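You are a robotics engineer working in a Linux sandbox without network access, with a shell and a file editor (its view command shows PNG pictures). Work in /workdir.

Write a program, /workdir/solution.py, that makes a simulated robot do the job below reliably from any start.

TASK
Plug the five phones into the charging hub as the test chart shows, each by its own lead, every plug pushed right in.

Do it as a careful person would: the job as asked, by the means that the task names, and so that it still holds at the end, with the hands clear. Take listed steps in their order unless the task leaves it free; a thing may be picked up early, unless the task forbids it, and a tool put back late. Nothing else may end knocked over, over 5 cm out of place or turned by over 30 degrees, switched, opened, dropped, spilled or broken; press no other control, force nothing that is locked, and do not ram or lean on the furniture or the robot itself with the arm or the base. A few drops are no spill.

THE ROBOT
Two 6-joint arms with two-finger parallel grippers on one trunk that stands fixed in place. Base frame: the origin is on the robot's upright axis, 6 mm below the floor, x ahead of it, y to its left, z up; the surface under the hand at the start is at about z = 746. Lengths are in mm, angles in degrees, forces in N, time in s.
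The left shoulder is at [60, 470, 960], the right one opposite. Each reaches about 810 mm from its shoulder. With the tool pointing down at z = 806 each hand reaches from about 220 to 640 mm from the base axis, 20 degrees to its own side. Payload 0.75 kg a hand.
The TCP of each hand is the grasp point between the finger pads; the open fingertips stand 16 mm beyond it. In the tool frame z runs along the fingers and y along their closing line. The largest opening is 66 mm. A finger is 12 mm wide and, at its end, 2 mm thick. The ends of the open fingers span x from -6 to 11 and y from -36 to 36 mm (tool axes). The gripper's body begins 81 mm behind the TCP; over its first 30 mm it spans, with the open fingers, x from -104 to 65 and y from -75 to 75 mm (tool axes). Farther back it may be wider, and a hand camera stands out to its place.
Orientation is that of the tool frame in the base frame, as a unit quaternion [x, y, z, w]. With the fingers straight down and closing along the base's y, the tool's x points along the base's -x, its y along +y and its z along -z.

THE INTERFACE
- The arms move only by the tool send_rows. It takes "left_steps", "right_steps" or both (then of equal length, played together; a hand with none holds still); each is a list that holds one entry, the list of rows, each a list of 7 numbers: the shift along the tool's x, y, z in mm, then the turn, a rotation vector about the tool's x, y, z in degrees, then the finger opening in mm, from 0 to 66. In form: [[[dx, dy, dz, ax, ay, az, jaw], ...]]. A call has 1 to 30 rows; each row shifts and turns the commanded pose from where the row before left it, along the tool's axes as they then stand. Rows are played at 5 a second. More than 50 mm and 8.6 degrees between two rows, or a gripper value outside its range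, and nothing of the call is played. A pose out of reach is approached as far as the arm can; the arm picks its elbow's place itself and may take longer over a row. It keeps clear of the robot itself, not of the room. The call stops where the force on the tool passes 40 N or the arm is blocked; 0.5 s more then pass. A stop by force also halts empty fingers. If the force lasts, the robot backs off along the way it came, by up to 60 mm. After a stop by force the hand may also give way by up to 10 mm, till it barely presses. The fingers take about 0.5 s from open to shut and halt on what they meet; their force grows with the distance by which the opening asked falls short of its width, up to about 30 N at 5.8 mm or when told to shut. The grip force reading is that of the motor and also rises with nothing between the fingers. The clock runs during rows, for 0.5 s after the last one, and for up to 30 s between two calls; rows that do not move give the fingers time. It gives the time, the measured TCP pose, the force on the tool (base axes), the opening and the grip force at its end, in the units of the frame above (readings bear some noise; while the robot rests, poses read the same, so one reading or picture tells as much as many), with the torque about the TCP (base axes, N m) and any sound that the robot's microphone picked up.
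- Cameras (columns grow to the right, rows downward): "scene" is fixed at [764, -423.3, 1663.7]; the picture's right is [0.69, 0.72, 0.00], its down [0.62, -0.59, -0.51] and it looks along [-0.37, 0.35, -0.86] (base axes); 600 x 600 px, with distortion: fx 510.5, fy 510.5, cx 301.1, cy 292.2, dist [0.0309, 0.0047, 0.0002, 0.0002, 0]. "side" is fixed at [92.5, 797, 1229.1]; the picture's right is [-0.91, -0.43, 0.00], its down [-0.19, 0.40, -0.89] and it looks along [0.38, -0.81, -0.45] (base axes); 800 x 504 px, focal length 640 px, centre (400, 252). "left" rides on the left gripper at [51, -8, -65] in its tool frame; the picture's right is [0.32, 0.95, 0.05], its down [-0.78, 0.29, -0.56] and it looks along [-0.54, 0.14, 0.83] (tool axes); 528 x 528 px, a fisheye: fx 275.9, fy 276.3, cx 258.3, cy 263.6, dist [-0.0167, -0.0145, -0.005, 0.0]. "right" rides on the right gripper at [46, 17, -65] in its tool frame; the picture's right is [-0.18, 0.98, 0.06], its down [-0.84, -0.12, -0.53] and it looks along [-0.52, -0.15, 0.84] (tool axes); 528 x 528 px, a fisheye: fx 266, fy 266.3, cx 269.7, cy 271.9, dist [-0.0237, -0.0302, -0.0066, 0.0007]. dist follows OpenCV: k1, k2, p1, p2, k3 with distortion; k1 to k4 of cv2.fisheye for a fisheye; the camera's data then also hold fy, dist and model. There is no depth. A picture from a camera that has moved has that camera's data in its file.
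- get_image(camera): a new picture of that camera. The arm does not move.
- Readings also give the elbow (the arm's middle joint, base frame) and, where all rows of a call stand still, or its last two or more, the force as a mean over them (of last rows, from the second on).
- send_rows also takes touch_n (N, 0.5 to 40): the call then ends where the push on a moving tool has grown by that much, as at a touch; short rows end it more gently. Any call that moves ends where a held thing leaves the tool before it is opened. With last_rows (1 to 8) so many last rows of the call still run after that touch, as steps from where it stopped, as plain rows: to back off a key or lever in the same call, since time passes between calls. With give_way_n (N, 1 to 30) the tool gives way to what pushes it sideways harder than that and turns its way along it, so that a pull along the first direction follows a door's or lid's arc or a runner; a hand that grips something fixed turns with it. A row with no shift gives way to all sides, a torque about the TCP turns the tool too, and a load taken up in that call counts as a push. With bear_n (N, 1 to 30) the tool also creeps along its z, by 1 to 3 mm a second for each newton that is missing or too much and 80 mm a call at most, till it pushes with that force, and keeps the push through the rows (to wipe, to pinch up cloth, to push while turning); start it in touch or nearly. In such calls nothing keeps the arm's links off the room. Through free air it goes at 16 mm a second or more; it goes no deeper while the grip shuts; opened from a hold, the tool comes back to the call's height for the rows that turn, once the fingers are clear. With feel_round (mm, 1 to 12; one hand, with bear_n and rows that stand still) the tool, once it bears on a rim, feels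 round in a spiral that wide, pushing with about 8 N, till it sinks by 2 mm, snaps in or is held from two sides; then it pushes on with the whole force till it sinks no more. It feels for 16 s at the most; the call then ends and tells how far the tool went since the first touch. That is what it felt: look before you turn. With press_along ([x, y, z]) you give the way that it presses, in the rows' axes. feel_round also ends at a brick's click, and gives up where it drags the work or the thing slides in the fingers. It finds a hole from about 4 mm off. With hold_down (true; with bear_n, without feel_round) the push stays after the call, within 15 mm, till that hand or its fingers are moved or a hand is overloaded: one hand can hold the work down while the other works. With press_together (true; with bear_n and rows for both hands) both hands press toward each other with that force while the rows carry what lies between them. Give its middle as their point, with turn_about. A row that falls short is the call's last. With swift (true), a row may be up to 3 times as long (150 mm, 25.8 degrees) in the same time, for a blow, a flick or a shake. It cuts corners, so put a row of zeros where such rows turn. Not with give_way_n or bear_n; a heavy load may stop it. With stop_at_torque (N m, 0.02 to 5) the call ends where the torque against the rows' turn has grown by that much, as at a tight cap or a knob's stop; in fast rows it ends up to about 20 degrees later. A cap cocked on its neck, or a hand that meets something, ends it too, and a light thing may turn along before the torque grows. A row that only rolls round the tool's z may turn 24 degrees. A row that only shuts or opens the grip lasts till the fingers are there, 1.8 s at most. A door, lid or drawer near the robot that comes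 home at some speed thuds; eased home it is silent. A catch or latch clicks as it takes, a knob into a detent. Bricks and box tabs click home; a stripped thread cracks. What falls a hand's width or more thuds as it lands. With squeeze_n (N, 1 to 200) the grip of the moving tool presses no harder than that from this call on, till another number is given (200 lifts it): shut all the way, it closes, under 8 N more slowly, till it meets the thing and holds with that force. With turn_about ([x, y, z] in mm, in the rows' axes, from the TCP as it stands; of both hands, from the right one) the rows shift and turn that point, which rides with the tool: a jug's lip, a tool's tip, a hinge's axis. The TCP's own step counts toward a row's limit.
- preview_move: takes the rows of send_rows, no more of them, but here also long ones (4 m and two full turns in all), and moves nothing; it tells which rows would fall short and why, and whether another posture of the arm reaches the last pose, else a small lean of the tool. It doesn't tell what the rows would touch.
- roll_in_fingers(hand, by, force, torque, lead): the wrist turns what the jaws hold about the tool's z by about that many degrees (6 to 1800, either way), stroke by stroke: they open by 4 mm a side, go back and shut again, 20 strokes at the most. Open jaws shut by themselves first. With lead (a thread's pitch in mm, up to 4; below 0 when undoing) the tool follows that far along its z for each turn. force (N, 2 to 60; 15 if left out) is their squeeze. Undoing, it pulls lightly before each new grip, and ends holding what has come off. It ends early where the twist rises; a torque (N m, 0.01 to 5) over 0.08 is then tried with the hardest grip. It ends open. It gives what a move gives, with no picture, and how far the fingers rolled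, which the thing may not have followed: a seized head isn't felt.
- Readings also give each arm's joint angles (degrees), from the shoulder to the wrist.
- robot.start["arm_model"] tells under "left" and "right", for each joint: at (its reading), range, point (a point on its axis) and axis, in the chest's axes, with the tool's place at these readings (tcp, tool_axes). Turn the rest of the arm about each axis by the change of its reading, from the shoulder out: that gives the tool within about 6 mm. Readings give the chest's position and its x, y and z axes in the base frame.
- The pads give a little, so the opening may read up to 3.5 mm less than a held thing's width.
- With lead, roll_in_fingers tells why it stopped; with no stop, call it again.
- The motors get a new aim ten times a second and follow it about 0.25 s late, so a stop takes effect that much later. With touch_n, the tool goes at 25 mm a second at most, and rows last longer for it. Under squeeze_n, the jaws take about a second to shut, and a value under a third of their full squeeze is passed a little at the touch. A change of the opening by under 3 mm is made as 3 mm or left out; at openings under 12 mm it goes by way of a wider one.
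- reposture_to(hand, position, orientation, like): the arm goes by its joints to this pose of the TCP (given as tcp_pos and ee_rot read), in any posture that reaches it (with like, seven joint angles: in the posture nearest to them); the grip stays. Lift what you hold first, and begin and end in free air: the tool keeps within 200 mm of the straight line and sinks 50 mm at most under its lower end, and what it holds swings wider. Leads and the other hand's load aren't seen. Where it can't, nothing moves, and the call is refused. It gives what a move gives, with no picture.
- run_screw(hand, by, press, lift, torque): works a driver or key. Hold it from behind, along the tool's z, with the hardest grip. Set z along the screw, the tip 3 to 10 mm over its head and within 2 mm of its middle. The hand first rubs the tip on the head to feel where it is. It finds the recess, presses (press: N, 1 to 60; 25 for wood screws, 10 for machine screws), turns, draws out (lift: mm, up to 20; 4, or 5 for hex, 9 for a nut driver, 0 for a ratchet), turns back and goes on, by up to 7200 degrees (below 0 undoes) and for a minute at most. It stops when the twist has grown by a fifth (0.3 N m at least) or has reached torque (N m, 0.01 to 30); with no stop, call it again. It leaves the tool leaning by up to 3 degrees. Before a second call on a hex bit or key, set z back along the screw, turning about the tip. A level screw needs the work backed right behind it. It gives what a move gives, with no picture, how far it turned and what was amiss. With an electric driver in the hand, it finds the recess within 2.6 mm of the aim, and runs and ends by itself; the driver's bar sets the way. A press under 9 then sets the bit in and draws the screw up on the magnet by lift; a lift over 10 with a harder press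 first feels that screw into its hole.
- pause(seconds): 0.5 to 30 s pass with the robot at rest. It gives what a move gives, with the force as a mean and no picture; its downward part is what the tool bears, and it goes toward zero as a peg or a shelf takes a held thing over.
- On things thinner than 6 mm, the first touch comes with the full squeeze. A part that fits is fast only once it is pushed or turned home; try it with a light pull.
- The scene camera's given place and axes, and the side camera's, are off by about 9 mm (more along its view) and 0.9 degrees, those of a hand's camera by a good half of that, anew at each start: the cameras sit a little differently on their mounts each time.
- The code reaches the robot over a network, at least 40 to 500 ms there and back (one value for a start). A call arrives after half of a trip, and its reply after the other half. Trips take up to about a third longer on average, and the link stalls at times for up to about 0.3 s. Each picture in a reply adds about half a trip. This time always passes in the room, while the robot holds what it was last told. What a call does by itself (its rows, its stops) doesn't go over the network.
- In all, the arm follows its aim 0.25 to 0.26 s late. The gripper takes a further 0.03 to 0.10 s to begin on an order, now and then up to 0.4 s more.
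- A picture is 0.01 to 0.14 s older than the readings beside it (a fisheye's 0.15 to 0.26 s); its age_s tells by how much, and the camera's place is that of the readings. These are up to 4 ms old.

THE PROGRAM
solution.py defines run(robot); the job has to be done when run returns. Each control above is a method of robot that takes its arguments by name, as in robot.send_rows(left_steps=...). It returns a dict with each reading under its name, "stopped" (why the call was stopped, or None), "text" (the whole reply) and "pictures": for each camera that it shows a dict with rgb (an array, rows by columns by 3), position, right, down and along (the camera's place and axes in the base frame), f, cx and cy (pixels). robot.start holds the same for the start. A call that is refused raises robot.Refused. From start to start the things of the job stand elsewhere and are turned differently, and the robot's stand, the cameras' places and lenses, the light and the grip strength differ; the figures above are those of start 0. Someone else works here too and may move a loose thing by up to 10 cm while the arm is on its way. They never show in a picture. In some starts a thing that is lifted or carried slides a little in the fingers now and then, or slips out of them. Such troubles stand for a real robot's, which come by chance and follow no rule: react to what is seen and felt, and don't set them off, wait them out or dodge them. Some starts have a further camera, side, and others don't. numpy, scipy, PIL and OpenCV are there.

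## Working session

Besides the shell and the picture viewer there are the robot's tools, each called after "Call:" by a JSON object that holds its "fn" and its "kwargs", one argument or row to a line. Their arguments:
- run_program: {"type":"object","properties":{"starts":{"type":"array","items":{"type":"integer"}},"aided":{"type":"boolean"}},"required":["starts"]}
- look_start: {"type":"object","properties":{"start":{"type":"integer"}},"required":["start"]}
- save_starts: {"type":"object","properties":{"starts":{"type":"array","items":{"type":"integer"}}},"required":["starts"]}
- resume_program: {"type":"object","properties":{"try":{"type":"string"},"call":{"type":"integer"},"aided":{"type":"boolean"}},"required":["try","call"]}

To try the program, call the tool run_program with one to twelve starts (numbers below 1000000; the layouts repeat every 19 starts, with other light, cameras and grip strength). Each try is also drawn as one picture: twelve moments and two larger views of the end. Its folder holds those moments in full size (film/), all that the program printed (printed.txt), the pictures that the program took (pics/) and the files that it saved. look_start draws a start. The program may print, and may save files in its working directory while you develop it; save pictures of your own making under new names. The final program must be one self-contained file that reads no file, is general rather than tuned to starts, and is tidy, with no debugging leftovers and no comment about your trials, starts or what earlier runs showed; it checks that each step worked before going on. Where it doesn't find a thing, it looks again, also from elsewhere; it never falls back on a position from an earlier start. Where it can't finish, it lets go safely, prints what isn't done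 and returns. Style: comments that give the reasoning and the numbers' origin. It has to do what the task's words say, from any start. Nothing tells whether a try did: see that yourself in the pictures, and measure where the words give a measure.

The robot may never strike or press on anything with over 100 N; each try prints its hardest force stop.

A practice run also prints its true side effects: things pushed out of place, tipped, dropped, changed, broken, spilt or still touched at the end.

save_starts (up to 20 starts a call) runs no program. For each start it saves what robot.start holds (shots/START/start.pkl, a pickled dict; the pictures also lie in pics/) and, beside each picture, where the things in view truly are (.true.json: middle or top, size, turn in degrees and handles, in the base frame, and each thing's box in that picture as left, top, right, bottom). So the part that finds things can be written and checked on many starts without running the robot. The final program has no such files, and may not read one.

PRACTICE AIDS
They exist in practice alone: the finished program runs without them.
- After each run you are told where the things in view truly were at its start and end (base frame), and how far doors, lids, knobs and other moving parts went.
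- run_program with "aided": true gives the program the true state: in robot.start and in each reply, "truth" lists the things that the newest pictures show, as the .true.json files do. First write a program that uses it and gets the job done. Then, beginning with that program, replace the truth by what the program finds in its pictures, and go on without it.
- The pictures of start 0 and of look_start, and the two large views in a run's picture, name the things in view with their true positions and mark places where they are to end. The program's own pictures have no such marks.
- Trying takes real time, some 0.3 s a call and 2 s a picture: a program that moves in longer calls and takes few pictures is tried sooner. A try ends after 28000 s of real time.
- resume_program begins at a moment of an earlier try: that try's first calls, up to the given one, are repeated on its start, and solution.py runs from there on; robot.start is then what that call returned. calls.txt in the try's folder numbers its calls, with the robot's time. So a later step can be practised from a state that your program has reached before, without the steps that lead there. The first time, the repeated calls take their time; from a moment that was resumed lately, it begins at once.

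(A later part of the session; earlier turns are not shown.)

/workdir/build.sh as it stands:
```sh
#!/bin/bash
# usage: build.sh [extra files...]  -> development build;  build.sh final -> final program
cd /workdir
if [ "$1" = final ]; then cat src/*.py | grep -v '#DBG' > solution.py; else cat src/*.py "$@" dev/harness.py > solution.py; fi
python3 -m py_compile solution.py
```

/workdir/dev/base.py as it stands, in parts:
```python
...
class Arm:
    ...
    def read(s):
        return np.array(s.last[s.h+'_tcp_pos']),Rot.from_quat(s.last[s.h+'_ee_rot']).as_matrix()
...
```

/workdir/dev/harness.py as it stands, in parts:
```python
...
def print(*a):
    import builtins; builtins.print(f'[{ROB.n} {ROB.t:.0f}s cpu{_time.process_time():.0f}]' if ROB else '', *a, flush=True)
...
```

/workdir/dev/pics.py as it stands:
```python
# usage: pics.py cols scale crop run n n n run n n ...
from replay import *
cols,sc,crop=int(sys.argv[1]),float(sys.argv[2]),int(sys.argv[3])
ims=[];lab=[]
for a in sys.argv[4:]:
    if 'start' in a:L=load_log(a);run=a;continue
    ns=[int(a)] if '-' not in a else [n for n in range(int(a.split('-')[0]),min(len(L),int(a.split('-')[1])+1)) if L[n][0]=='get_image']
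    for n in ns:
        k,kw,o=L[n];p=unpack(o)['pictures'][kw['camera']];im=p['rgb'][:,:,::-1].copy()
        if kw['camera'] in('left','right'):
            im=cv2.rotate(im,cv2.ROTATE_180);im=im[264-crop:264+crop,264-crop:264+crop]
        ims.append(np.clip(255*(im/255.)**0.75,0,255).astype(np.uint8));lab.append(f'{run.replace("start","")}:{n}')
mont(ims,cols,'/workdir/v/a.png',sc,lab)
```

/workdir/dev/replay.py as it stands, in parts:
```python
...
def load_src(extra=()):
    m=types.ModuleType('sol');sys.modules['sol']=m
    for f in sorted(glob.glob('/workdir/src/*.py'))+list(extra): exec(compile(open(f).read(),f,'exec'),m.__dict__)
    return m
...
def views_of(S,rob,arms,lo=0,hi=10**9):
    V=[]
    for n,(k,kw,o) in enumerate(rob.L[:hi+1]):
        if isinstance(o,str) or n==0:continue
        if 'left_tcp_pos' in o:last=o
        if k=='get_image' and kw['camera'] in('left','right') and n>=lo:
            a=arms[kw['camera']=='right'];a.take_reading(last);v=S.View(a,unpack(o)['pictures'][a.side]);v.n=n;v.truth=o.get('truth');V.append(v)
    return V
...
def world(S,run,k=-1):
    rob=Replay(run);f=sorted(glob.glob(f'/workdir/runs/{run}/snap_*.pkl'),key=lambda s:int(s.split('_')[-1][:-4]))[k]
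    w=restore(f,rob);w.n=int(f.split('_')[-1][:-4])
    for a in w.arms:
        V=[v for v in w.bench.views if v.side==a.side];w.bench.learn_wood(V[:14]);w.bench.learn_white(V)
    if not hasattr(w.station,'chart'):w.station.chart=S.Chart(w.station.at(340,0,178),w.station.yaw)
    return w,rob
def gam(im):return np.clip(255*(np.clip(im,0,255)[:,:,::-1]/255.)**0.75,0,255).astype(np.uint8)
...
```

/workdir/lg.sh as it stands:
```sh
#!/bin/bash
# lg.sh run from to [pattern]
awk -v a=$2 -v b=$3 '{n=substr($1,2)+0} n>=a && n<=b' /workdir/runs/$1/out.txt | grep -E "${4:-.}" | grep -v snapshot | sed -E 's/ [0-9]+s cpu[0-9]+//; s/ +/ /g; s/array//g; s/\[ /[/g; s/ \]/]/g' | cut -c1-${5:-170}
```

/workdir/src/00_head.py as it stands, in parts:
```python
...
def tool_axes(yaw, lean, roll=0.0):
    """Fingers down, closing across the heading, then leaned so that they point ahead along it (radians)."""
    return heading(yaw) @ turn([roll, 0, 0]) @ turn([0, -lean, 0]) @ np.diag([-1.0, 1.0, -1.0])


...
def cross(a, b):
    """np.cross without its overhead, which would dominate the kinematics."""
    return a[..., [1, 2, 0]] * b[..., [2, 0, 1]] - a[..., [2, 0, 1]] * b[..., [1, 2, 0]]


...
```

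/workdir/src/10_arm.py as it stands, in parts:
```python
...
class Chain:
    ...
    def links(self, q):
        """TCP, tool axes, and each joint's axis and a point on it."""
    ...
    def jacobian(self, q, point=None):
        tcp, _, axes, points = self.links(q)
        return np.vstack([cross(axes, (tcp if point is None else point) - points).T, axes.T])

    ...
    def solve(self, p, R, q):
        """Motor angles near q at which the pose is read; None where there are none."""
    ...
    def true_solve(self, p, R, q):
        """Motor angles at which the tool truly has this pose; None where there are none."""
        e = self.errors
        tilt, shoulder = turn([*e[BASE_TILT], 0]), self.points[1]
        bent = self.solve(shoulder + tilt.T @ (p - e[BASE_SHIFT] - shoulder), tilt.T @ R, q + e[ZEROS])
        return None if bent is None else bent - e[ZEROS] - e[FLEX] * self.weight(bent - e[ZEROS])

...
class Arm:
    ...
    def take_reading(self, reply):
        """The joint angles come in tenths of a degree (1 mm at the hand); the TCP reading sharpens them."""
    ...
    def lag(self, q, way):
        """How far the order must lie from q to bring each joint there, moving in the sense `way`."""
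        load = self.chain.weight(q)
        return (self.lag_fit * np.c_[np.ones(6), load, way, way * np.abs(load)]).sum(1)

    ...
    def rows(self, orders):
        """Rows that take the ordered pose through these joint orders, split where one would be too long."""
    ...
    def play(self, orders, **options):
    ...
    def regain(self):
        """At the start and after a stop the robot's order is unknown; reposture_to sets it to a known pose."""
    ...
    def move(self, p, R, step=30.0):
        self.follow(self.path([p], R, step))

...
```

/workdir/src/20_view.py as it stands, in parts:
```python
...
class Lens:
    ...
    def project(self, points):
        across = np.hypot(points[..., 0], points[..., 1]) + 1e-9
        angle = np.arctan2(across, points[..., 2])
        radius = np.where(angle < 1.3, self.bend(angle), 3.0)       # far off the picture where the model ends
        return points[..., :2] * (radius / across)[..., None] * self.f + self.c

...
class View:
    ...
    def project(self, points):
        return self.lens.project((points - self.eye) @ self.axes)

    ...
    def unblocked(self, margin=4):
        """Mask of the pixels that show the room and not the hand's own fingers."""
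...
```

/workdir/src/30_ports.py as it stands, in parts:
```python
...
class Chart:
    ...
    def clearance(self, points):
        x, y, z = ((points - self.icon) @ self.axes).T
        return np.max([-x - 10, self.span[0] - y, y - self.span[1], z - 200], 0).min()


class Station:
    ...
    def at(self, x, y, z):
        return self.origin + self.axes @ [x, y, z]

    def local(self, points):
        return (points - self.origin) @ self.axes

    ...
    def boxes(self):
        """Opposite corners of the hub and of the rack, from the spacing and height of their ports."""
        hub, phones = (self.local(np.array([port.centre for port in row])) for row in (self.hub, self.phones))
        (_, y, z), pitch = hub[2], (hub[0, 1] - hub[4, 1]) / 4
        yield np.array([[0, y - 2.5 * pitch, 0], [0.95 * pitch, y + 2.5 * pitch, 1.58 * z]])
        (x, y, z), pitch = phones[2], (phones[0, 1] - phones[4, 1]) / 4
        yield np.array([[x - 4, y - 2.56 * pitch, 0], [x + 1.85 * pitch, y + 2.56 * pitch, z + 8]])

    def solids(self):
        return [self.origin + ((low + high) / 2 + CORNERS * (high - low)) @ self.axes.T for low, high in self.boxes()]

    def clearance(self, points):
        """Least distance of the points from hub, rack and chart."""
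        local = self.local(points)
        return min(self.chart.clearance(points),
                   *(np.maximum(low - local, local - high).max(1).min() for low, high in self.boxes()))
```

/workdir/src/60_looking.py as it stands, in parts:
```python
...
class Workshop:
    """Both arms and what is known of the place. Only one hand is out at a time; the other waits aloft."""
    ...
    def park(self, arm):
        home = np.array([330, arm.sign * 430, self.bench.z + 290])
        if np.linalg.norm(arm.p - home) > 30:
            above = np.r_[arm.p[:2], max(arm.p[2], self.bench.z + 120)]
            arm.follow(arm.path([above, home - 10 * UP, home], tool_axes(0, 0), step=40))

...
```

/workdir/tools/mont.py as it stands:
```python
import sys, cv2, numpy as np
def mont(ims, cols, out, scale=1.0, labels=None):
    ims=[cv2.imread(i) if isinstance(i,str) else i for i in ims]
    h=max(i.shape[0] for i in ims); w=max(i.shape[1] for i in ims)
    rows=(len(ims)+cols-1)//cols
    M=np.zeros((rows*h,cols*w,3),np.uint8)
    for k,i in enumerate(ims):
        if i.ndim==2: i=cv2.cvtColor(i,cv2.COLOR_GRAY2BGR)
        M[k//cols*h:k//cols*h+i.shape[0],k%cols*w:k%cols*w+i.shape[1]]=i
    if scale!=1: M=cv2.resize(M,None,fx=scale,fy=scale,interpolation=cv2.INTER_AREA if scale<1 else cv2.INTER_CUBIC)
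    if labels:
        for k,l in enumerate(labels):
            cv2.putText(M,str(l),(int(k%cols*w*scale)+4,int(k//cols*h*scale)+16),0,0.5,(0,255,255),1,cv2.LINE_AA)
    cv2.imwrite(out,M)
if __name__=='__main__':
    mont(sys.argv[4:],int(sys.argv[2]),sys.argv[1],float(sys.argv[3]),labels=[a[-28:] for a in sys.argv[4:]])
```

```bash
cd /workdir; ./lg.sh 022_start20 175 190 . 130; for r in "22 296 311" "22 578 582" "24 240 255"; do set -- $r; ./lg.sh 022_start$1 $2 $3 "pick|above|shut|ROBOT" 100; done; cd dev; python3 pics.py 6 0.5 250 022_start20 178-184 022_start19 206 208 248 252 022_start22 194 202 204 208 022_start24 407 411 413 022_start26 205 207 218
```

```text
[175] ===== the slim yellow plug
[178] spot False []
[180] spot True [(0.69, 0.77, 1.05, 564.0, 392.0, 12)]
[182] spot False []
[184] spot False []
[186] spot False []
[188] spot True [(0.67, 0.79, 1.0, 563.0, 392.0, 12)]
[190] spot False []
[297] above [2.02 5.39 19.08]
[299] ROBOT: ['stopped in row 4 (left hand): the force on the tool passed its limit at 41 N (the rea
[306] pick left gaps 6.0 6.0 hue [1. 1.] z [0.4 -0.14 -0.91] q [46. 35. 98. -35. 51. 101.]
[308] above [1.72 5.11 20.23]
[310] ROBOT: ['stopped in row 3 (left hand): the force on the tool passed its limit at 42 N (the rea
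[579] above [-0.46 4.73 21.23]
[581] ROBOT: ['stopped in row 4 (left hand): the force on the tool passed its limit at 43 N (the rea
[241] pick left gaps 6.0 6.0 hue [1. 1.] z [0.22 -0.04 -0.97] q [32. 41. 85. -14. 54. 112.]
[243] above [1.76 0.67 21.28]
[244] ROBOT: ['stopped in row 5 (left hand): the force on the tool passed its limit at 42 N (the rea
[251] pick left gaps 6.0 6.0 hue [1. 1.] z [0.22 -0.04 -0.97] q [32. 42. 85. -14. 55. 112.]
[253] above [1.94 0.37 23.48]
[254] ROBOT: ['stopped in row 6 (left hand): the force on the tool passed its limit at 42 N (the rea
```

View /workdir/v/a.png

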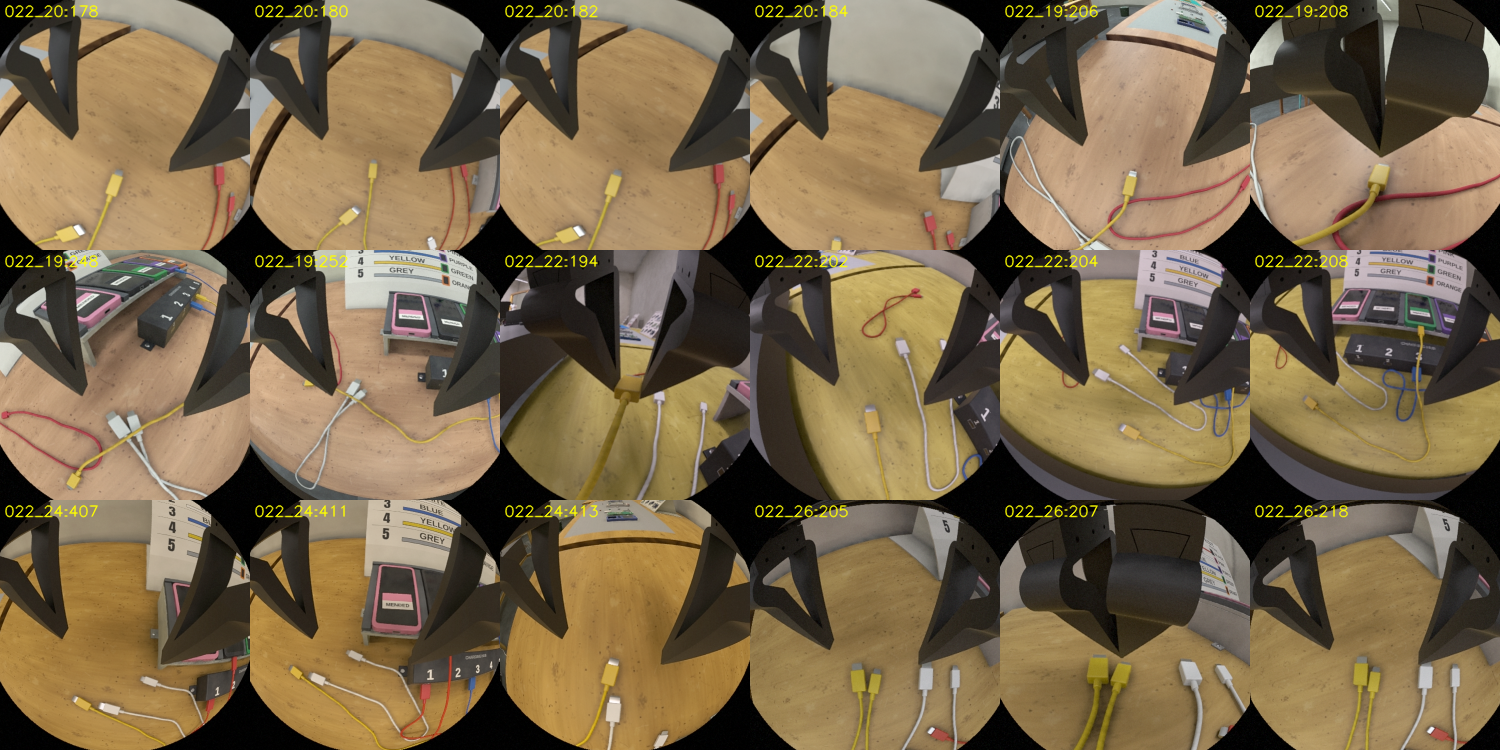

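```bash
cd /workdir/dev; python3 pics.py 6 0.5 250 022_start22 304-306 575-577 022_start24 239-241; cat > t29.py <<'E'
from replay import *
S=load_src()
for run,n in (('022_start22',308),('022_start22',579),('022_start24',243),('022_start24',253)):
    w,rob=world(S,run,0);a=w.arms[0];a.take_reading(rob.L[n][2]);st=w.station
    print(run,'tcp',st.local(a.p).round(),'x',(a.R[:,0]@st.axes),'F',a.force@st.axes,'T',np.array(a.reply['left_torque'])@st.axes,'clear',round(w.clearance(a.p,a.R,a.width)),[b.round().tolist() for b in st.boxes()])
    a0=w.arms[0];F=a.force@a.R;T=np.array(a.reply['left_torque'])@a.R;a.take_reading(rob.L[n-1][2]);F=F-a.force@a.R;T=T-np.array(a.reply['left_torque'])@a.R
    r=np.cross(F,T)/(F@F)*1000;print('  line of force in tool',[(r+F*(z-r[2])/F[2]).round() for z in(16,-40,-60,-80)])
E
python3 t29.py
```

```text
022_start22 tcp [ 63. 233.  38.] x [-0.75 -0.51 -0.43] F [-17.61  16.09  22.2 ] T [-1.14 -0.58 -0.2 ] clear 4 [[[0.0, -138.0, 0.0], [52.0, 138.0, 39.0]], [[66.0, -201.0, 0.0], [216.0, 201.0, 72.0]]]
  line of force in tool [array([  0., -63.,  16.]), array([-15., -14., -40.]), array([-20.,   3., -60.]), array([-26.,  21., -80.])]
022_start22 tcp [ 58. 226.  39.] x [-0.69 -0.65 -0.33] F [-18.04  13.2   23.  ] T [-0.82 -0.42 -0.17] clear 6 [[[0.0, -138.0, 0.0], [52.0, 138.0, 39.0]], [[66.0, -201.0, 0.0], [216.0, 201.0, 72.0]]]
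  line of force in tool [array([  6., -15.,  16.]), array([ -3.,  22., -40.]), array([ -7.,  35., -60.]), array([-10.,  48., -80.])]
022_start24 tcp [ 43. 225.  39.] x [-0.44 -0.87 -0.23] F [-17.58  12.64  21.8 ] T [-0.91 -0.91 -0.19] clear 5 [[[0.0, -133.0, 0.0], [50.0, 133.0, 37.0]], [[62.0, -211.0, 0.0], [218.0, 211.0, 76.0]]]
  line of force in tool [array([ 21., -69.,  16.]), array([  4., -24., -40.]), array([ -2.,  -8., -60.]), array([ -8.,   8., -80.])]
022_start24 tcp [ 43. 225.  41.] x [-0.44 -0.87 -0.23] F [-14.08  10.15  20.8 ] T [-0.65 -0.62 -0.14] clear 5 [[[0.0, -133.0, 0.0], [50.0, 133.0, 37.0]], [[62.0, -211.0, 0.0], [218.0, 211.0, 76.0]]]
  line of force in tool [array([ 19., -34.,  16.]), array([  3.,  -3., -40.]), array([ -2.,   7., -60.]), array([ -8.,  18., -80.])]
```

View /workdir/v/a.png

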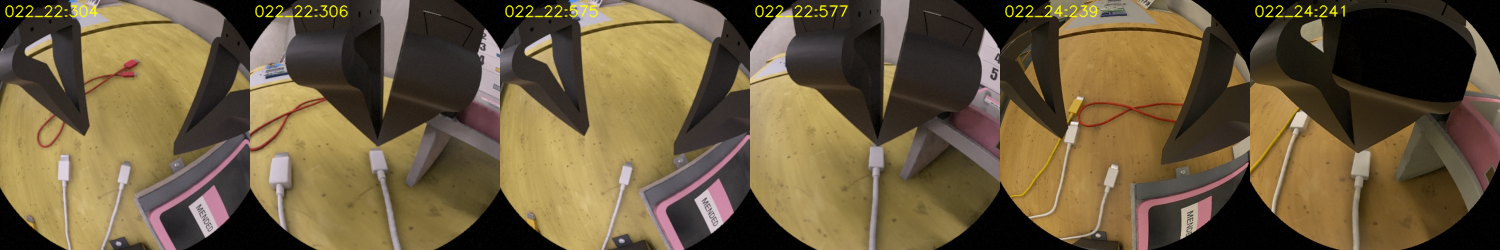

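```bash
cd /workdir/dev; cat > t29.py <<'E'
from replay import *
S=load_src();ims=[]
for run,n,vs in (('022_start22',308,(304,306)),('022_start22',579,()),('022_start24',243,(239,241))):
    w,rob=world(S,run,0);a=w.arms[0];st=w.station
    for m in vs:
        v=views_of(S,rob,w.arms,m,m)[0];im=gam(v.rgb).copy()
        for C in st.solids():
            for i in range(8):
                for j in (1,2,4):
                    if not i&j:cv2.polylines(im,[v.project(np.linspace(C[i],C[i|j],30)).astype(np.int32)],False,(0,0,255),1)
        im[cv2.morphologyEx(v.unblocked(0),cv2.MORPH_GRADIENT,np.ones((2,2)))>0]=(0,255,0)
        ims.append(cv2.rotate(im,cv2.ROTATE_180))
    a.take_reading(rob.L[n][2])
    lo,hi=list(st.boxes())[1]
    print(run,a.width,[((st.at(lo[0]+dx,hi[1]+dy,hi[2])-a.p)@a.R).round() for dx,dy in((0,0),(30,0),(0,-30))])
mont(ims,4,'/workdir/v/a.png',0.74)
E
python3 t29.py
```

```text
022_start22 26.8 [array([ -1., -27., -38.]), array([-24., -45., -27.]), array([ 14., -52., -45.])]
022_start22 23.1 [array([ -1., -23., -36.]), array([-21., -44., -29.]), array([ 19., -45., -43.])]
022_start24 24.0 [array([ -4., -23., -37.]), array([-17., -50., -34.]), array([ 22., -37., -43.])]
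```

View /workdir/v/a.png

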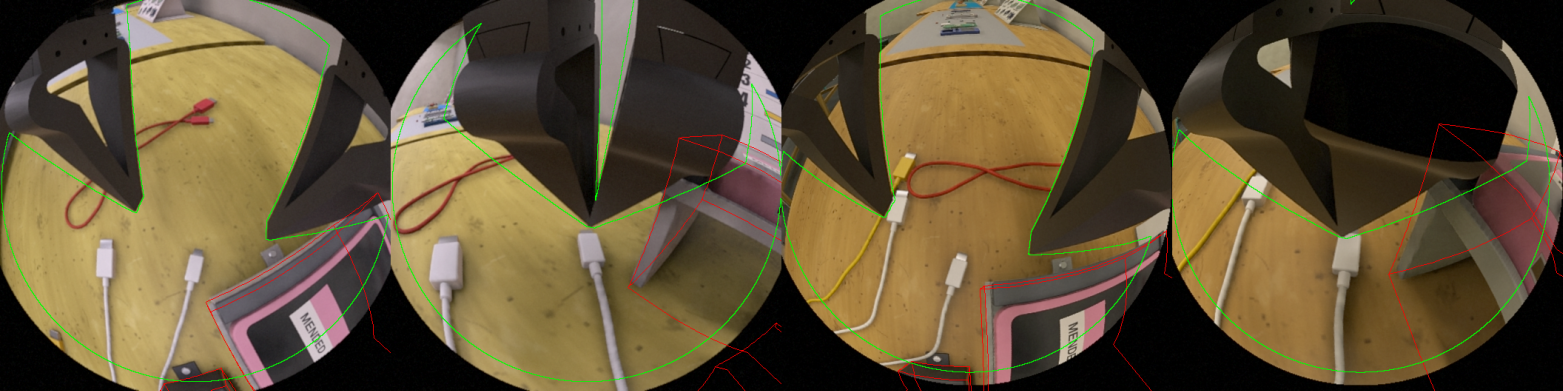

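```bash
cd /workdir/dev; cat > pushes.py <<'E'
import re,glob,sys
for d in sorted(glob.glob(f'/workdir/runs/{sys.argv[1]}*')):
    L=open(d+'/out.txt').read().split('\n');cur=[];name='';bad=False
    for l in L:
        if '=====' in l and 'the' in l:name=l.split('the ')[1][:-5];bad=False
        m=re.search(r'pick (\w)',l)
        if m:side=m[1]
        m=re.search(r'^\[(\d+).* fit \[(.*?)\]',l)
        if m:fit=f'{m[1]} c{max(eval(m[2])):.1f}'
        m=re.search(r'lined \[(.*?)\]',l)
        if m:lined=[round(float(x),1) for x in m[1].split()[1:]]
        m=re.search(r'push (-?\d+) \[(.*?)\]',l)
        if 'heard: snap' in l:cur.append('*')
        if m and int(m[1])>=0:t=[round(float(x),1) for x in m[2].split()];cur.append(t)
        elif cur and 'snap' not in l.replace('snapshot',''):
            bad|='*' not in cur
            T=[c for c in cur if c!='*']
            if bad or len(sys.argv)>2:print(d.split('start')[1],name,side,fit,lined,' '.join(c if c=='*' else str(c[0]) for c in cur),'@6',T[min(2,len(T)-1)][1:],'end',T[-1][1:])
            cur=[]
E
python3 pushes.py 022 | sed 's/, /,/g'
```

```text
19 slim red l 391 c3.5 [-0.2,-0.4] 0.0 0.6 0.6 0.8 1.1 @6 [-1.1,-0.4] end [-0.8,-2.0]
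19 slim red l 407 c3.8 [-1.0,1.2] 0.3 0.3 0.3 0.4 0.9 @6 [-2.5,0.4] end [-1.9,-1.2]
19 slim red l 425 c3.5 [0.4,-1.7] 0.1 0.3 0.3 0.2 0.3 @6 [-1.6,-1.3] end [-1.3,-3.7]
19 slim red l 439 c3.6 [0.6,-0.3] -0.5 -0.1 0.5 2.2 3.0 * 6.3 6.4 @6 [0.0,0.0] end [0.7,-0.1]
19 wide red l 469 c4.1 [0.6,-0.7] 0.7 0.7 0.7 0.8 0.9 @6 [-2.2,0.1] end [-3.8,-0.4]
19 wide red l 483 c4.1 [0.5,0.7] 2.0 2.8 3.6 6.7 * 9.4 9.4 @6 [0.5,-0.5] end [0.8,-0.6]
19 wide white l 521 c3.5 [-0.3,-0.6] -0.1 0.8 0.8 0.7 0.8 @6 [-1.2,-0.9] end [-1.7,-0.9]
19 wide white l 539 c3.9 [-1.1,0.2] -3.7 -1.1 0.8 0.8 1.2 1.3 @6 [-1.2,0.6] end [-2.2,0.1]
19 wide white l 558 c4.0 [0.6,-1.0] -0.1 0.2 0.2 0.2 0.3 @6 [-0.2,-1.3] end [-0.6,-1.1]
19 wide white l 570 c4.0 [1.9,0.0] 0.1 0.1 0.1 0.2 0.2 @6 [-0.0,-0.7] end [-0.3,-0.8]
19 slim yellow r 644 c4.0 [0.5,-0.2] -0.7 1.0 1.1 1.2 1.5 @6 [2.2,-1.9] end [2.1,-2.6]
19 slim yellow r 656 c4.0 [0.4,0.5] -0.1 2.3 2.6 4.3 * 7.9 8.0 @6 [0.6,0.5] end [-0.0,-0.5]
22 slim white l 614 c4.4 [0.5,-0.5] -2.0 -1.7 -1.8 -1.7 @6 [-2.8,-1.8] end [-3.5,-2.1]
22 slim white l 625 c4.7 [-0.4,0.5] -1.5 -1.2 -1.1 -1.0 * 4.0 4.0 @6 [-1.6,0.3] end [-1.1,0.2]
24 slim yellow l 183 c3.8 [-0.2,-0.5] -1.0 -1.0 -0.7 -0.1 0.1 @6 [-2.6,-0.9] end [-2.5,-3.2]
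24 slim yellow l 193 c4.0 [-0.6,1.3] -0.6 -0.5 -0.2 0.1 0.3 @6 [-1.7,-0.3] end [-1.3,-1.2]
24 slim yellow l 205 c4.7 [-0.3,-0.9] -0.5 -0.2 @6 [-3.4,-3.3] end [-3.4,-3.3]
24 slim yellow l 212 c4.5 [1.0,0.4] -1.6 -0.1 0.9 1.7 2.9 3.1 @6 [-0.3,0.3] end [0.2,-4.3]
24 wide red l 268 c4.1 [0.6,-0.0] 0.9 1.1 1.2 1.3 1.3 @6 [-0.9,0.2] end [-1.2,-1.3]
24 wide red l 280 c4.0 [0.2,1.0] 2.0 2.9 4.0 6.5 * 10.2 10.3 @6 [1.3,-0.4] end [2.2,-0.7]
24 slim red l 305 c3.4 [-0.1,0.1] 0.1 1.2 1.3 1.5 1.6 @6 [-1.2,-0.5] end [-1.5,-0.8]
24 slim red l 319 c3.4 [0.4,0.3] 0.8 1.0 1.1 1.3 1.6 @6 [-0.7,0.4] end [-1.2,-0.0]
24 slim red l 331 c3.5 [-0.1,-0.9] 0.8 0.9 0.9 3.0 3.6 4.0 4.3 5.8 * 8.2 8.3 @6 [-0.6,-2.3] end [1.8,-2.3]
24 slim yellow l 501 c3.6 [-0.8,0.4] -0.2 0.0 0.2 0.2 0.3 @6 [-2.0,-0.7] end [-1.9,-2.5]
24 slim yellow l 515 c3.6 [-0.1,0.8] -0.2 1.0 1.1 1.6 3.8 4.2 * 7.9 8.0 @6 [-0.3,0.9] end [2.1,0.7]
25 slim yellow r 217 c4.7 [0.6,0.3] -0.2 -0.1 -0.0 0.1 0.2 @6 [2.6,-0.4] end [2.9,-0.7]
25 slim yellow r 227 c5.0 [0.1,1.1] -0.5 -0.1 0.2 2.9 * 6.2 6.2 @6 [1.6,0.8] end [1.1,0.7]
25 slim red l 356 c4.1 [-0.3,-0.4] -0.1 0.2 0.3 0.8 0.9 @6 [-3.1,-0.4] end [-3.2,-2.4]
25 slim red l 366 c4.1 [-0.3,0.6] -0.1 0.5 0.8 2.8 3.4 * 7.1 7.3 @6 [-2.5,-0.1] end [-2.2,-0.4]
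26 slim red l 396 c3.7 [0.4,-0.8] 1.1 1.1 1.2 1.3 1.6 @6 [-1.0,-0.6] end [-1.0,-0.8]
26 slim red l 410 c3.8 [-0.5,0.3] 0.9 1.2 1.2 1.6 1.7 @6 [-1.6,0.3] end [-1.8,-0.2]
26 slim red l 422 c3.7 [-0.1,-1.2] 0.9 1.5 1.6 1.8 2.0 @6 [-1.0,-0.9] end [-1.1,-2.8]
26 slim red l 436 c4.0 [1.3,0.1] 1.8 2.4 2.3 4.3 * 8.0 8.4 @6 [0.2,-0.2] end [0.8,-0.4]
26 slim yellow l 530 c4.3 [-0.4,-0.2] 0.4 0.4 0.4 0.7 0.8 @6 [-2.0,-0.8] end [-2.0,-1.6]
26 slim yellow l 540 c4.4 [0.1,1.6] 0.1 1.0 1.1 1.4 4.2 * 7.1 7.2 @6 [-1.2,0.3] end [-0.5,-0.1]
```

```bash
cd /workdir; ./lg.sh 022_start25 357 363 . 100; ./lg.sh 022_start19 470 480 . 100; ./lg.sh 022_start24 184 190 . 100; cd dev; cat > t30.py <<'E'
from replay import *
S=load_src()
for run,a,b in (('022_start25',357,361),('022_start19',470,478),('022_start24',184,188)):
    w,rob=world(S,run,0);arm=w.arms[0];arm.take_reading(rob.L[a-2][2])
    for n in range(a,b+1):
        k,kw,o=rob.L[n];q0=arm.q.copy();rows=np.array(kw['left_steps'][0]);d=rows[:,:6].sum(0)
        p,R=arm.chain.links(q0)[:2];dq=np.linalg.solve(arm.chain.jacobian(q0),np.r_[R@d[:3],R@np.radians(d[3:])])
        arm.take_reading(o);print(n,len(rows),'ord',np.degrees(dq),'got',np.degrees(arm.q-q0))
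    print(np.degrees(arm.q).round(),np.degrees(arm.lag(arm.q,np.ones(6))-arm.lag(arm.q,np.zeros(6))));print((arm.chain.jacobian(arm.q)[:3].T@w.station.axes).T*np.pi/180)
E
python3 t30.py
```

```text
[358] lined [-2.34 -0.29 -0.44]
[359] push 0 [-0.07 -1.93 -0.36] [-6.06 7.16 1.7] 11.1
[360] push 3 [0.18 -2.61 -0.21] [-8.45 5.58 1.1] 11.1
[361] push 6 [0.3 -3.15 -0.4] [-10.84 2.79 1.7] 11.1
[362] push 9 [0.79 -3.28 -0.92] [-10.99 2.08 0.4] 11.1
[363] push 12 [0.88 -3.22 -2.42] [-14.37 -0.89 1.2] 11.1
[363] NOTE missed the slim red plug (0, 0) [0.88 -3.22 -2.42]
[471] lined [-1.96 0.08 -0.89]
[473] lined [-2.21 -1. 0.23]
[475] lined [-1.7 0.64 -0.69]
[476] push 0 [0.7 -1.96 0.15] [-2. 4.74 1.] 14.0
[477] push 3 [0.73 -1.84 0.1] [-7.53 3.84 2.5] 14.0
[478] push 6 [0.73 -2.19 0.11] [-10.54 2.96 1.5] 14.0
[479] push 9 [0.77 -2.22 -0.26] [-13.37 2.86 1.4] 14.0
[480] push 12 [0.92 -3.75 -0.44] [-15.15 1.25 -0.1] 14.0
[480] NOTE missed the wide red plug (0, 0) [0.92 -3.75 -0.44]
[185] lined [-3.05 -0.2 -0.51]
[186] push 0 [-1.03 -2.37 -0.43] [-4.78 3.46 1.9] 11.2
[187] push 3 [-0.97 -2.54 -0.75] [-9.07 6.15 1.5] 11.2
[188] push 6 [-0.67 -2.6 -0.94] [-8.61 -0.27 2.5] 11.2
[189] push 9 [-0.11 -2.36 -2.27] [-12.09 0.1 7.3] 11.2
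[190] push 12 [0.14 -2.49 -3.22] [-15.34 4.47 1.] 11.2
[190] NOTE missed the slim yellow plug (0, 0) [0.14 -2.49 -3.22]
357 11 ord [-3.33  4.71 -9.33  2.98  2.82 -6.99] got [ -2.91   5.49 -10.64   2.92   3.44  -6.52]
358 8 ord [-0.81  1.64 -3.37  0.76  1.18 -1.82] got [-0.8   2.03 -4.28  1.1   1.86 -2.37]
359 3 ord [-0.35  0.67 -1.33  0.11  0.3  -0.45] got [-0.09  0.83 -1.69  0.37  0.75 -0.65]
360 3 ord [-0.97 -0.08 -0.06 -0.5  -0.22  0.03] got [ 0.01  0.03 -0.06  0.02 -0.13 -0.09]
361 3 ord [-0.97 -0.08 -0.05 -0.51 -0.22  0.04] got [-0.02  0.01  0.02  0.1  -0.19  0.1 ]
[ 53.  56.  48. -25.  60.  61.] [0.28 0.88 0.52 0.12 0.05 0.3 ]
[[ -7.44  -1.53  -2.89  -2.28  -1.64   0.  ]
 [ -8.18   1.75   3.31  -1.58   2.98   0.  ]
 [  0.   -10.98  -6.06  -1.23  -0.77   0.  ]]
470 3 ord [-1.48 -2.02 -0.04  0.89 -1.73 -2.69] got [-1.59 -0.38 -0.27  0.91 -1.52 -2.86]
471 7 ord [-1.05  2.27 -1.07  0.36 -0.15 -1.4 ] got [-1.1   0.67 -0.81  0.61 -0.52 -1.67]
472 6 ord [ 1.77 -2.39  2.3  -0.56  0.2   2.06] got [ 1.17 -0.64  1.19 -0.81  0.2   1.81]
473 7 ord [-1.74  2.32 -2.37  0.48  0.07 -2.09] got [-0.91  0.88 -1.74  0.51  0.53 -1.51]
474 3 ord [ 1.6  -2.53  2.75 -0.4  -0.24  1.97] got [ 0.97 -1.16  2.03 -0.16 -0.43  1.3 ]
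475 8 ord [-1.78  2.43 -2.41  0.39 -0.08 -1.9 ] got [-1.3   0.8  -1.27  0.43 -0.47 -1.6 ]
476 3 ord [-0.31  0.44 -0.97  0.09  0.56 -0.5 ] got [-0.03  0.75 -1.72  0.51  1.29 -0.84]
477 3 ord [-1.02 -0.05 -0.06 -0.5   0.01  0.02] got [ 0.04  0.05 -0.04 -0.13  0.13 -0.07]
478 3 ord [-1.02 -0.06 -0.05 -0.51  0.01  0.02] got [ 0.   -0.02  0.04 -0.06 -0.14  0.11]
[ 62.  45.  80. -41.  47.  91.] [0.29 0.84 0.42 0.08 0.01 0.21]
[[-8.25 -1.1  -2.18 -2.15  0.31 -0.  ]
 [-5.02  2.81  5.58  0.21  3.47  0.  ]
 [ 0.   -9.51 -5.07 -1.37  0.03 -0.  ]]
184 11 ord [-4.06  2.1  -3.57  1.21 -2.93 -4.1 ] got [-3.28  2.87 -5.02  1.55 -1.77 -3.5 ]
185 8 ord [-0.92  1.24 -2.47  0.5   0.85 -1.62] got [-0.88  1.36 -2.7   0.7   0.96 -1.56]
186 3 ord [-0.45  0.56 -1.11  0.06  0.16 -0.85] got [-0.1   0.46 -0.88  0.18  0.   -0.97]
187 3 ord [-1.08 -0.09 -0.01 -0.56 -0.2   0.03] got [-0.01  0.03 -0.01  0.04 -0.06 -0.28]
188 3 ord [-1.08 -0.08 -0.02 -0.56 -0.2   0.03] got [-0.02  0.11 -0.17  0.    0.09 -0.12]
[ 50.  57.  49. -22.  57.  67.] [0.25 0.8  0.44 0.07 0.01 0.28]
[[ -8.75  -1.38  -2.46  -2.43  -1.18  -0.  ]
 [ -6.9    2.15   3.83  -1.21   3.15   0.  ]
 [  0.   -11.09  -6.14  -1.03  -0.92  -0.  ]]
```

```bash
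cd /workdir; cat > dev/exp_s.py <<'E'
def run(robot):
    w = Workshop(robot); arm = w.arms[0]
    for a in w.arms: a.regain(); w.park(a)
    R = tool_axes(0, np.radians(31)); p = np.array([440., 20, w.bench.z + 130]); X = np.eye(3)[0]
    def show(t): print(t, arm.p - p, np.degrees(arm.order - arm.q))
    arm.move(p - 40 * X, R); show('far')
    arm.move(p - 10 * X, R, 5); show('near'); o0 = arm.order.copy()
    arm.move(p, R, 2.5); show('at'); o1 = arm.order.copy()
    d = (arm.chain.true_solve(p + X, R, arm.q) - arm.chain.true_solve(p, R, arm.q)); print('d', np.degrees(d))
    for k in range(2): arm.play([o1] * 8); show('wait')
    for k in range(1, 9): arm.play([o1 + d * k * 0.7]); show(f'step {k * .7:.1f}')
    b = (arm.lag(arm.q, np.ones(6)) - arm.lag(arm.q, np.zeros(6))) * np.sign(d); print('b', np.degrees(b))
    o2 = arm.order.copy()
    for k in range(1, 13): arm.play([o2 - b * k / 4]); show(f'back {k / 4}')
    for n in (4, 4, 4, 10, 10, 20):
        arm.play([o1 - 2.5 * b - 8 * d] * 3)
        arm.play([o1 - 8 * d * (1 - k / n) for k in range(n + 1)] + [o1]); show(f'runup {n}')
    for k in range(1, 4): arm.play([o1 + d * k * 0.7]); show(f'step {k * .7:.1f}')
E
./build.sh dev/exp_s.py
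```

```text
(no output)
```

Call:
{"fn": "run_program", "kwargs": {
  "starts": [25,19],
  "aided": true
}}

```text
start 25: the program ran to its end; ended at 66 s after 44 calls; force stops 0; side effects: none; picture: runs/023_start25/film.png
truly, at the start (base frame, mm): red test lead middle [490.0, 285.0, 751.0]; wide red plug middle [620.0, 304.0, 752.0], turned -83.0 degrees; slim red plug middle [606.0, 230.0, 751.0], turned -105.0 degrees; white test lead middle [432.0, 259.0, 750.0]; wide white plug middle [550.0, 179.0, 752.0], turned -165.0 degrees; slim white plug middle [463.0, 172.0, 751.0], turned -80.0 degrees; blue test lead middle [440.0, -312.0, 752.0]; wide blue plug middle [522.0, -330.0, 752.0], turned -151.0 degrees; slim blue plug middle [569.0, -346.0, 751.0], turned -147.0 degrees; yellow test lead middle [648.0, 413.0, 750.0]; wide yellow plug middle [756.0, 394.0, 752.0], turned -142.0 degrees; slim yellow plug middle [737.0, 290.0, 751.0], turned -130.0 degrees; grey test lead middle [427.0, -479.0, 750.0]; wide grey plug middle [509.0, -446.0, 752.0], turned -96.0 degrees; slim grey plug middle [580.0, -477.0, 751.0], turned -77.0 degrees; purple phone middle [569.0, -169.0, 815.0], turned -94.0 degrees
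truly, at the end (base frame, mm): red test lead middle [490.0, 285.0, 751.0]; wide red plug middle [620.0, 304.0, 752.0], turned -83.0 degrees; slim red plug middle [606.0, 230.0, 751.0], turned -105.0 degrees; white test lead middle [432.0, 259.0, 750.0]; wide white plug middle [550.0, 179.0, 752.0], turned -165.0 degrees; slim white plug middle [463.0, 172.0, 751.0], turned -80.0 degrees; blue test lead middle [440.0, -312.0, 752.0]; wide blue plug middle [522.0, -330.0, 752.0], turned -151.0 degrees; slim blue plug middle [569.0, -346.0, 751.0], turned -147.0 degrees; yellow test lead middle [648.0, 413.0, 750.0]; wide yellow plug middle [756.0, 394.0, 752.0], turned -142.0 degrees; slim yellow plug middle [737.0, 290.0, 751.0], turned -130.0 degrees; grey test lead middle [427.0, -479.0, 750.0]; wide grey plug middle [509.0, -446.0, 752.0], turned -96.0 degrees; slim grey plug middle [580.0, -477.0, 751.0], turned -77.0 degrees; black phone middle [581.0, -5.0, 815.0], turned -94.0 degrees

start 19: the program ran to its end; ended at 63 s after 44 calls; force stops 0; side effects: none; picture: runs/023_start19/film.png
truly, at the start (base frame, mm): red test lead middle [470.0, 300.0, 749.0]; wide red plug middle [592.0, 390.0, 750.0], turned -76.0 degrees; slim red plug middle [546.0, 339.0, 750.0], turned -24.0 degrees; white test lead middle [299.0, 282.0, 751.0]; wide white plug middle [404.0, 209.0, 750.0], turned -137.0 degrees; slim white plug middle [379.0, 200.0, 750.0], turned -152.0 degrees; blue test lead middle [403.0, -213.0, 749.0]; wide blue plug middle [539.0, -276.0, 750.0], turned -122.0 degrees; slim blue plug middle [429.0, -325.0, 750.0], turned -165.0 degrees; yellow test lead middle [343.0, 326.0, 749.0]; wide yellow plug middle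 [398.0, 385.0, 750.0], turned -91.0 degrees; slim yellow plug middle [464.0, 407.0, 750.0], turned -70.0 degrees; grey test lead middle [608.0, -371.0, 748.0]; slim grey plug middle [724.0, -282.0, 750.0], turned -41.0 degrees; green phone middle [570.0, -40.0, 813.0], turned -84.0 degrees; pink phone middle [553.0, 121.0, 813.0], turned -84.0 degrees
truly, at the end (base frame, mm): red test lead middle [470.0, 300.0, 749.0]; wide red plug middle [592.0, 390.0, 750.0], turned -76.0 degrees; slim red plug middle [546.0, 339.0, 750.0], turned -24.0 degrees; white test lead middle [299.0, 282.0, 751.0]; wide white plug middle [404.0, 209.0, 750.0], turned -137.0 degrees; slim white plug middle [379.0, 200.0, 750.0], turned -152.0 degrees; blue test lead middle [403.0, -213.0, 749.0]; slim blue plug middle [429.0, -325.0, 750.0], turned -165.0 degrees; yellow test lead middle [343.0, 326.0, 749.0]; wide yellow plug middle [398.0, 385.0, 750.0], turned -91.0 degrees; slim yellow plug middle [464.0, 407.0, 750.0], turned -70.0 degrees; grey test lead middle [608.0, -371.0, 748.0]; wide grey plug middle [649.0, -277.0, 750.0], turned -61.0 degrees; slim grey plug middle [724.0, -282.0, 750.0], turned -41.0 degrees; black phone middle [562.0, 40.0, 813.0], turned -84.0 degrees; pink phone middle [553.0, 121.0, 813.0], turned -84.0 degrees
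```

```bash
cd /workdir; ./lg.sh 023_start25 0 100; ./lg.sh 023_start19 0 100 "at|step|runup"
```

```text
[5] far [-37.6 1. 0.7] [0.4 -0.59 -0.99 -0.46 -0.04 0.32]
[6] near [-10.8 -0.79 0.4] [-0.33 -0.84 -0.47 -0.25 -0.47 -0.03]
[7] at [0.82 -0.01 -0.29] [-0.17 -0.71 -0.84 -0.29 0.38 0.12]
[7] d [-0.09 0.11 -0.21 0.05 0.04 -0.15]
[8] wait [0.91 -0.01 -0.29] [-0.16 -0.71 -0.83 -0.29 0.39 0.13]
[9] wait [0.91 -0.01 -0.29] [-0.16 -0.71 -0.83 -0.29 0.39 0.13]
[10] step 0.7 [0.92 -0.01 -0.3] [-0.23 -0.65 -0.96 -0.25 0.4 0.02]
[11] step 1.4 [0.92 -0.01 -0.3] [-0.3 -0.57 -1.11 -0.22 0.42 -0.08]
[12] step 2.1 [1.61 0.69 -0.3] [-0.28 -0.51 -1.21 -0.16 0.36 -0.19]
[13] step 2.8 [2.41 1.4 -0.1] [-0.25 -0.42 -1.36 -0.1 0.37 -0.24]
[14] step 3.5 [2.71 1.69 -0.3] [-0.25 -0.34 -1.52 -0.15 0.43 -0.27]
[15] step 4.2 [2.8 1.69 -0.3] [-0.31 -0.27 -1.66 -0.11 0.46 -0.37]
[16] step 4.9 [4.4 1.91 -0.89] [-0.24 -0.39 -1.58 -0.02 0.52 -0.36]
[17] step 5.6 [4.71 1.5 -1.] [-0.3 -0.42 -1.54 -0. 0.49 -0.39]
[17] b [-0.25 0.64 -0.4 0.11 -0.16 -0.12]
[18] back 0.25 [5.2 2. -1.] [-0.14 -0.57 -1.43 -0.14 0.52 -0.24]
[19] back 0.5 [5.19 2.4 -1.] [-0.08 -0.74 -1.3 -0.14 0.41 -0.2]
[20] back 0.75 [5.11 2.2 0.1] [-0.04 -0.9 -0.96 -0.26 0.16 -0.09]
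[21] back 1.0 [5. 2.6 0.09] [0.02 -1.05 -0.86 -0.31 0.08 -0.04]
[22] back 1.25 [4.81 3.1 0.19] [0.08 -1.2 -0.75 -0.34 -0.06 -0.04]
[23] back 1.5 [4.81 3.19 0.19] [0.16 -1.35 -0.65 -0.42 -0.03 0.01]
[24] back 1.75 [4.71 3.98 -0.1] [0.24 -1.51 -0.58 -0.46 -0.16 0.06]
[25] back 2.0 [4.71 3.98 -0.1] [0.3 -1.67 -0.47 -0.49 -0.12 0.09]
[26] back 2.25 [5.29 3.1 0.2] [0.36 -1.81 -0.44 -0.33 0.29 0.14]
[27] back 2.5 [5.29 3.3 0.2] [0.42 -1.97 -0.34 -0.33 0.28 0.17]
[28] back 2.75 [4.3 3.1 0.1] [0.37 -2.13 -0.23 -0.37 0.15 0.18]
[29] back 3.0 [3.41 2.8 -0.1] [0.34 -2.29 -0.16 -0.39 0.12 0.17]
[31] runup 4 [0.2 0.8 -0.09] [-0.28 -0.6 -1.06 0.04 0.24 -0.31]
[33] runup 4 [-0.69 0.99 -0.3] [-0.38 -0.58 -1.13 0.12 0.08 -0.53]
[35] runup 4 [-0.5 1. 0.1] [-0.3 -0.58 -0.99 -0.19 -0.01 -0.12]
[37] runup 10 [-0.8 0.69 0.1] [-0.37 -0.59 -1.01 -0.04 -0.01 -0.3]
[39] runup 10 [-0.79 0.28 0.4] [-0.42 -0.66 -0.85 0.04 -0.14 -0.43]
[41] runup 20 [-1.59 0.7 -0.2] [-0.4 -0.4 -1.42 -0.06 0.36 -0.32]
[42] step 0.7 [-1.69 0.7 -0.2] [-0.47 -0.31 -1.57 -0.02 0.38 -0.42]
[43] step 1.4 [0.11 0.89 0.8] [-0.36 -0.29 -1.41 -0.1 0.33 -0.23]
[44] step 2.1 [0.11 0.89 0.7] [-0.42 -0.23 -1.56 -0.07 0.36 -0.34]
[7] at [-0.4 0.59 -0.3] [-0.32 -0.46 -1.18 -0.4 0.08 -0.1]
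[10] step 0.7 [0.4 0.01 0.29] [-0.34 -0.52 -0.96 -0.44 -0.05 0.]
[11] step 1.4 [0.4 0.01 0.3] [-0.41 -0.45 -1.07 -0.41 -0.07 -0.1]
[12] step 2.1 [2.18 -0.08 -0.2] [-0.31 -0.61 -0.88 -0.44 -0.02 0.01]
[13] step 2.8 [2.29 0.12 -0.2] [-0.36 -0.52 -1.04 -0.4 0. -0.09]
[14] step 3.5 [2.81 -0.4 0.7] [-0.41 -0.51 -0.9 -0.43 -0.12 -0.09]
[15] step 4.2 [3.9 0.69 0.1] [-0.32 -0.48 -1.06 -0.43 -0.09 -0.06]
[16] step 4.9 [4.1 0.2 -0.5] [-0.39 -0.55 -1.05 -0.39 -0.05 -0.17]
[17] step 5.6 [5. 0.1 -1.3] [-0.38 -0.65 -1.01 -0.38 0.01 -0.19]
[31] runup 4 [0.3 0.2 -0.2] [-0.39 -0.69 -0.8 -0.09 -0.22 -0.31]
[33] runup 4 [0.3 -0.41 -0.1] [-0.37 -0.73 -0.69 -0.28 -0.16 -0.14]
[35] runup 4 [0.19 1.31 -0.1] [-0.3 -0.46 -1.2 -0.17 -0.02 -0.28]
[37] runup 10 [-1.2 0.4 -0.4] [-0.44 -0.43 -1.27 -0.26 0.05 -0.29]
[39] runup 10 [0.2 0.01 -0.4] [-0.35 -0.63 -0.94 -0.23 0.02 -0.23]
[41] runup 20 [-1.7 0.29 -0.2] [-0.46 -0.22 -1.64 -0.22 0.42 -0.49]
[42] step 0.7 [-1. -0.1 -0.9] [-0.47 -0.37 -1.5 -0.25 0.37 -0.53]
[43] step 1.4 [0.7 0.1 -0.4] [-0.37 -0.4 -1.33 -0.32 0.31 -0.34]
[44] step 2.1 [1.11 0.4 -0.39] [-0.37 -0.31 -1.5 -0.31 0.39 -0.43]
```

```bash
cd /workdir; cat > dev/exp_s.py <<'E'
def run(robot):
    w = Workshop(robot); arm = w.arms[0]
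    for a in w.arms: a.regain(); w.park(a)
    R = tool_axes(0, np.radians(31)); p = np.array([440., 20, w.bench.z + 130]); X = np.eye(3)[0]
    def show(t): print(t, arm.p - p, np.degrees(arm.order - arm.q))
    arm.move(p - 40 * X, R); arm.move(p - 10 * X, R, 5)
    arm.move(p, R, 2.5); show('at'); o1 = arm.order.copy()
    d = (arm.chain.true_solve(p + X, R, arm.q) - arm.chain.true_solve(p, R, arm.q))
    b = (arm.lag(arm.q, np.ones(6)) - arm.lag(arm.q, np.zeros(6))) * np.sign(d)
    e = np.radians(np.eye(6)[5])
    for n, j in [(2, 0)] * 3 + [(20, 0.5)] * 3 + [(20, 1)] * 3 + [(20, 2)] * 2 + [(6, 1)] * 3:
        arm.play([o1 - 2.5 * b - 8 * d] * 3)
        arm.play([o1 - 8 * d * (1 - k / n) + j * e * (-1) ** k for k in range(n + 1)] + [o1 - j * e, o1 + j * e, o1]); show(f'runup {n} {j}')
    for k in range(1, 9): arm.play([o1 + d * k * 0.5 + e * s for s in (-1, 1, 0)]); show(f'step {k * .5:.1f}')
    o2 = arm.order.copy()
    for k in (2, 4, 6, 7, 8, 9, 10, 11, 12, 13, 14, 15): arm.play([o2 - b * k / 4 + e * s for s in (-1, 1, 0)]); show(f'back {k / 4}')
E
./build.sh dev/exp_s.py
```

```text
(no output)
```

Call:
{"fn": "run_program", "kwargs": {
  "starts": [25],
  "aided": true
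}}

```text
start 25: the program ran to its end; ended at 118 s after 55 calls; force stops 0; side effects: none; picture: runs/024_start25/film.png
truly, at the start (base frame, mm): red test lead middle [490.0, 285.0, 751.0]; wide red plug middle [620.0, 304.0, 752.0], turned -83.0 degrees; slim red plug middle [606.0, 230.0, 751.0], turned -105.0 degrees; white test lead middle [432.0, 259.0, 750.0]; wide white plug middle [550.0, 179.0, 752.0], turned -165.0 degrees; slim white plug middle [463.0, 172.0, 751.0], turned -80.0 degrees; blue test lead middle [440.0, -312.0, 752.0]; wide blue plug middle [522.0, -330.0, 752.0], turned -151.0 degrees; slim blue plug middle [569.0, -346.0, 751.0], turned -147.0 degrees; yellow test lead middle [648.0, 413.0, 750.0]; wide yellow plug middle [756.0, 394.0, 752.0], turned -142.0 degrees; slim yellow plug middle [737.0, 290.0, 751.0], turned -130.0 degrees; grey test lead middle [427.0, -479.0, 750.0]; wide grey plug middle [509.0, -446.0, 752.0], turned -96.0 degrees; slim grey plug middle [580.0, -477.0, 751.0], turned -77.0 degrees; purple phone middle [569.0, -169.0, 815.0], turned -94.0 degrees
truly, at the end (base frame, mm): red test lead middle [490.0, 285.0, 751.0]; wide red plug middle [620.0, 304.0, 752.0], turned -83.0 degrees; slim red plug middle [606.0, 230.0, 751.0], turned -105.0 degrees; white test lead middle [432.0, 259.0, 750.0]; wide white plug middle [550.0, 179.0, 752.0], turned -165.0 degrees; slim white plug middle [463.0, 172.0, 751.0], turned -80.0 degrees; blue test lead middle [440.0, -312.0, 752.0]; wide blue plug middle [522.0, -330.0, 752.0], turned -151.0 degrees; slim blue plug middle [569.0, -346.0, 751.0], turned -147.0 degrees; yellow test lead middle [648.0, 413.0, 750.0]; wide yellow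 plug middle [756.0, 394.0, 752.0], turned -142.0 degrees; slim yellow plug middle [737.0, 290.0, 751.0], turned -130.0 degrees; grey test lead middle [427.0, -479.0, 750.0]; wide grey plug middle [509.0, -446.0, 752.0], turned -96.0 degrees; slim grey plug middle [580.0, -477.0, 751.0], turned -77.0 degrees; black phone middle [581.0, -5.0, 815.0], turned -94.0 degrees
```

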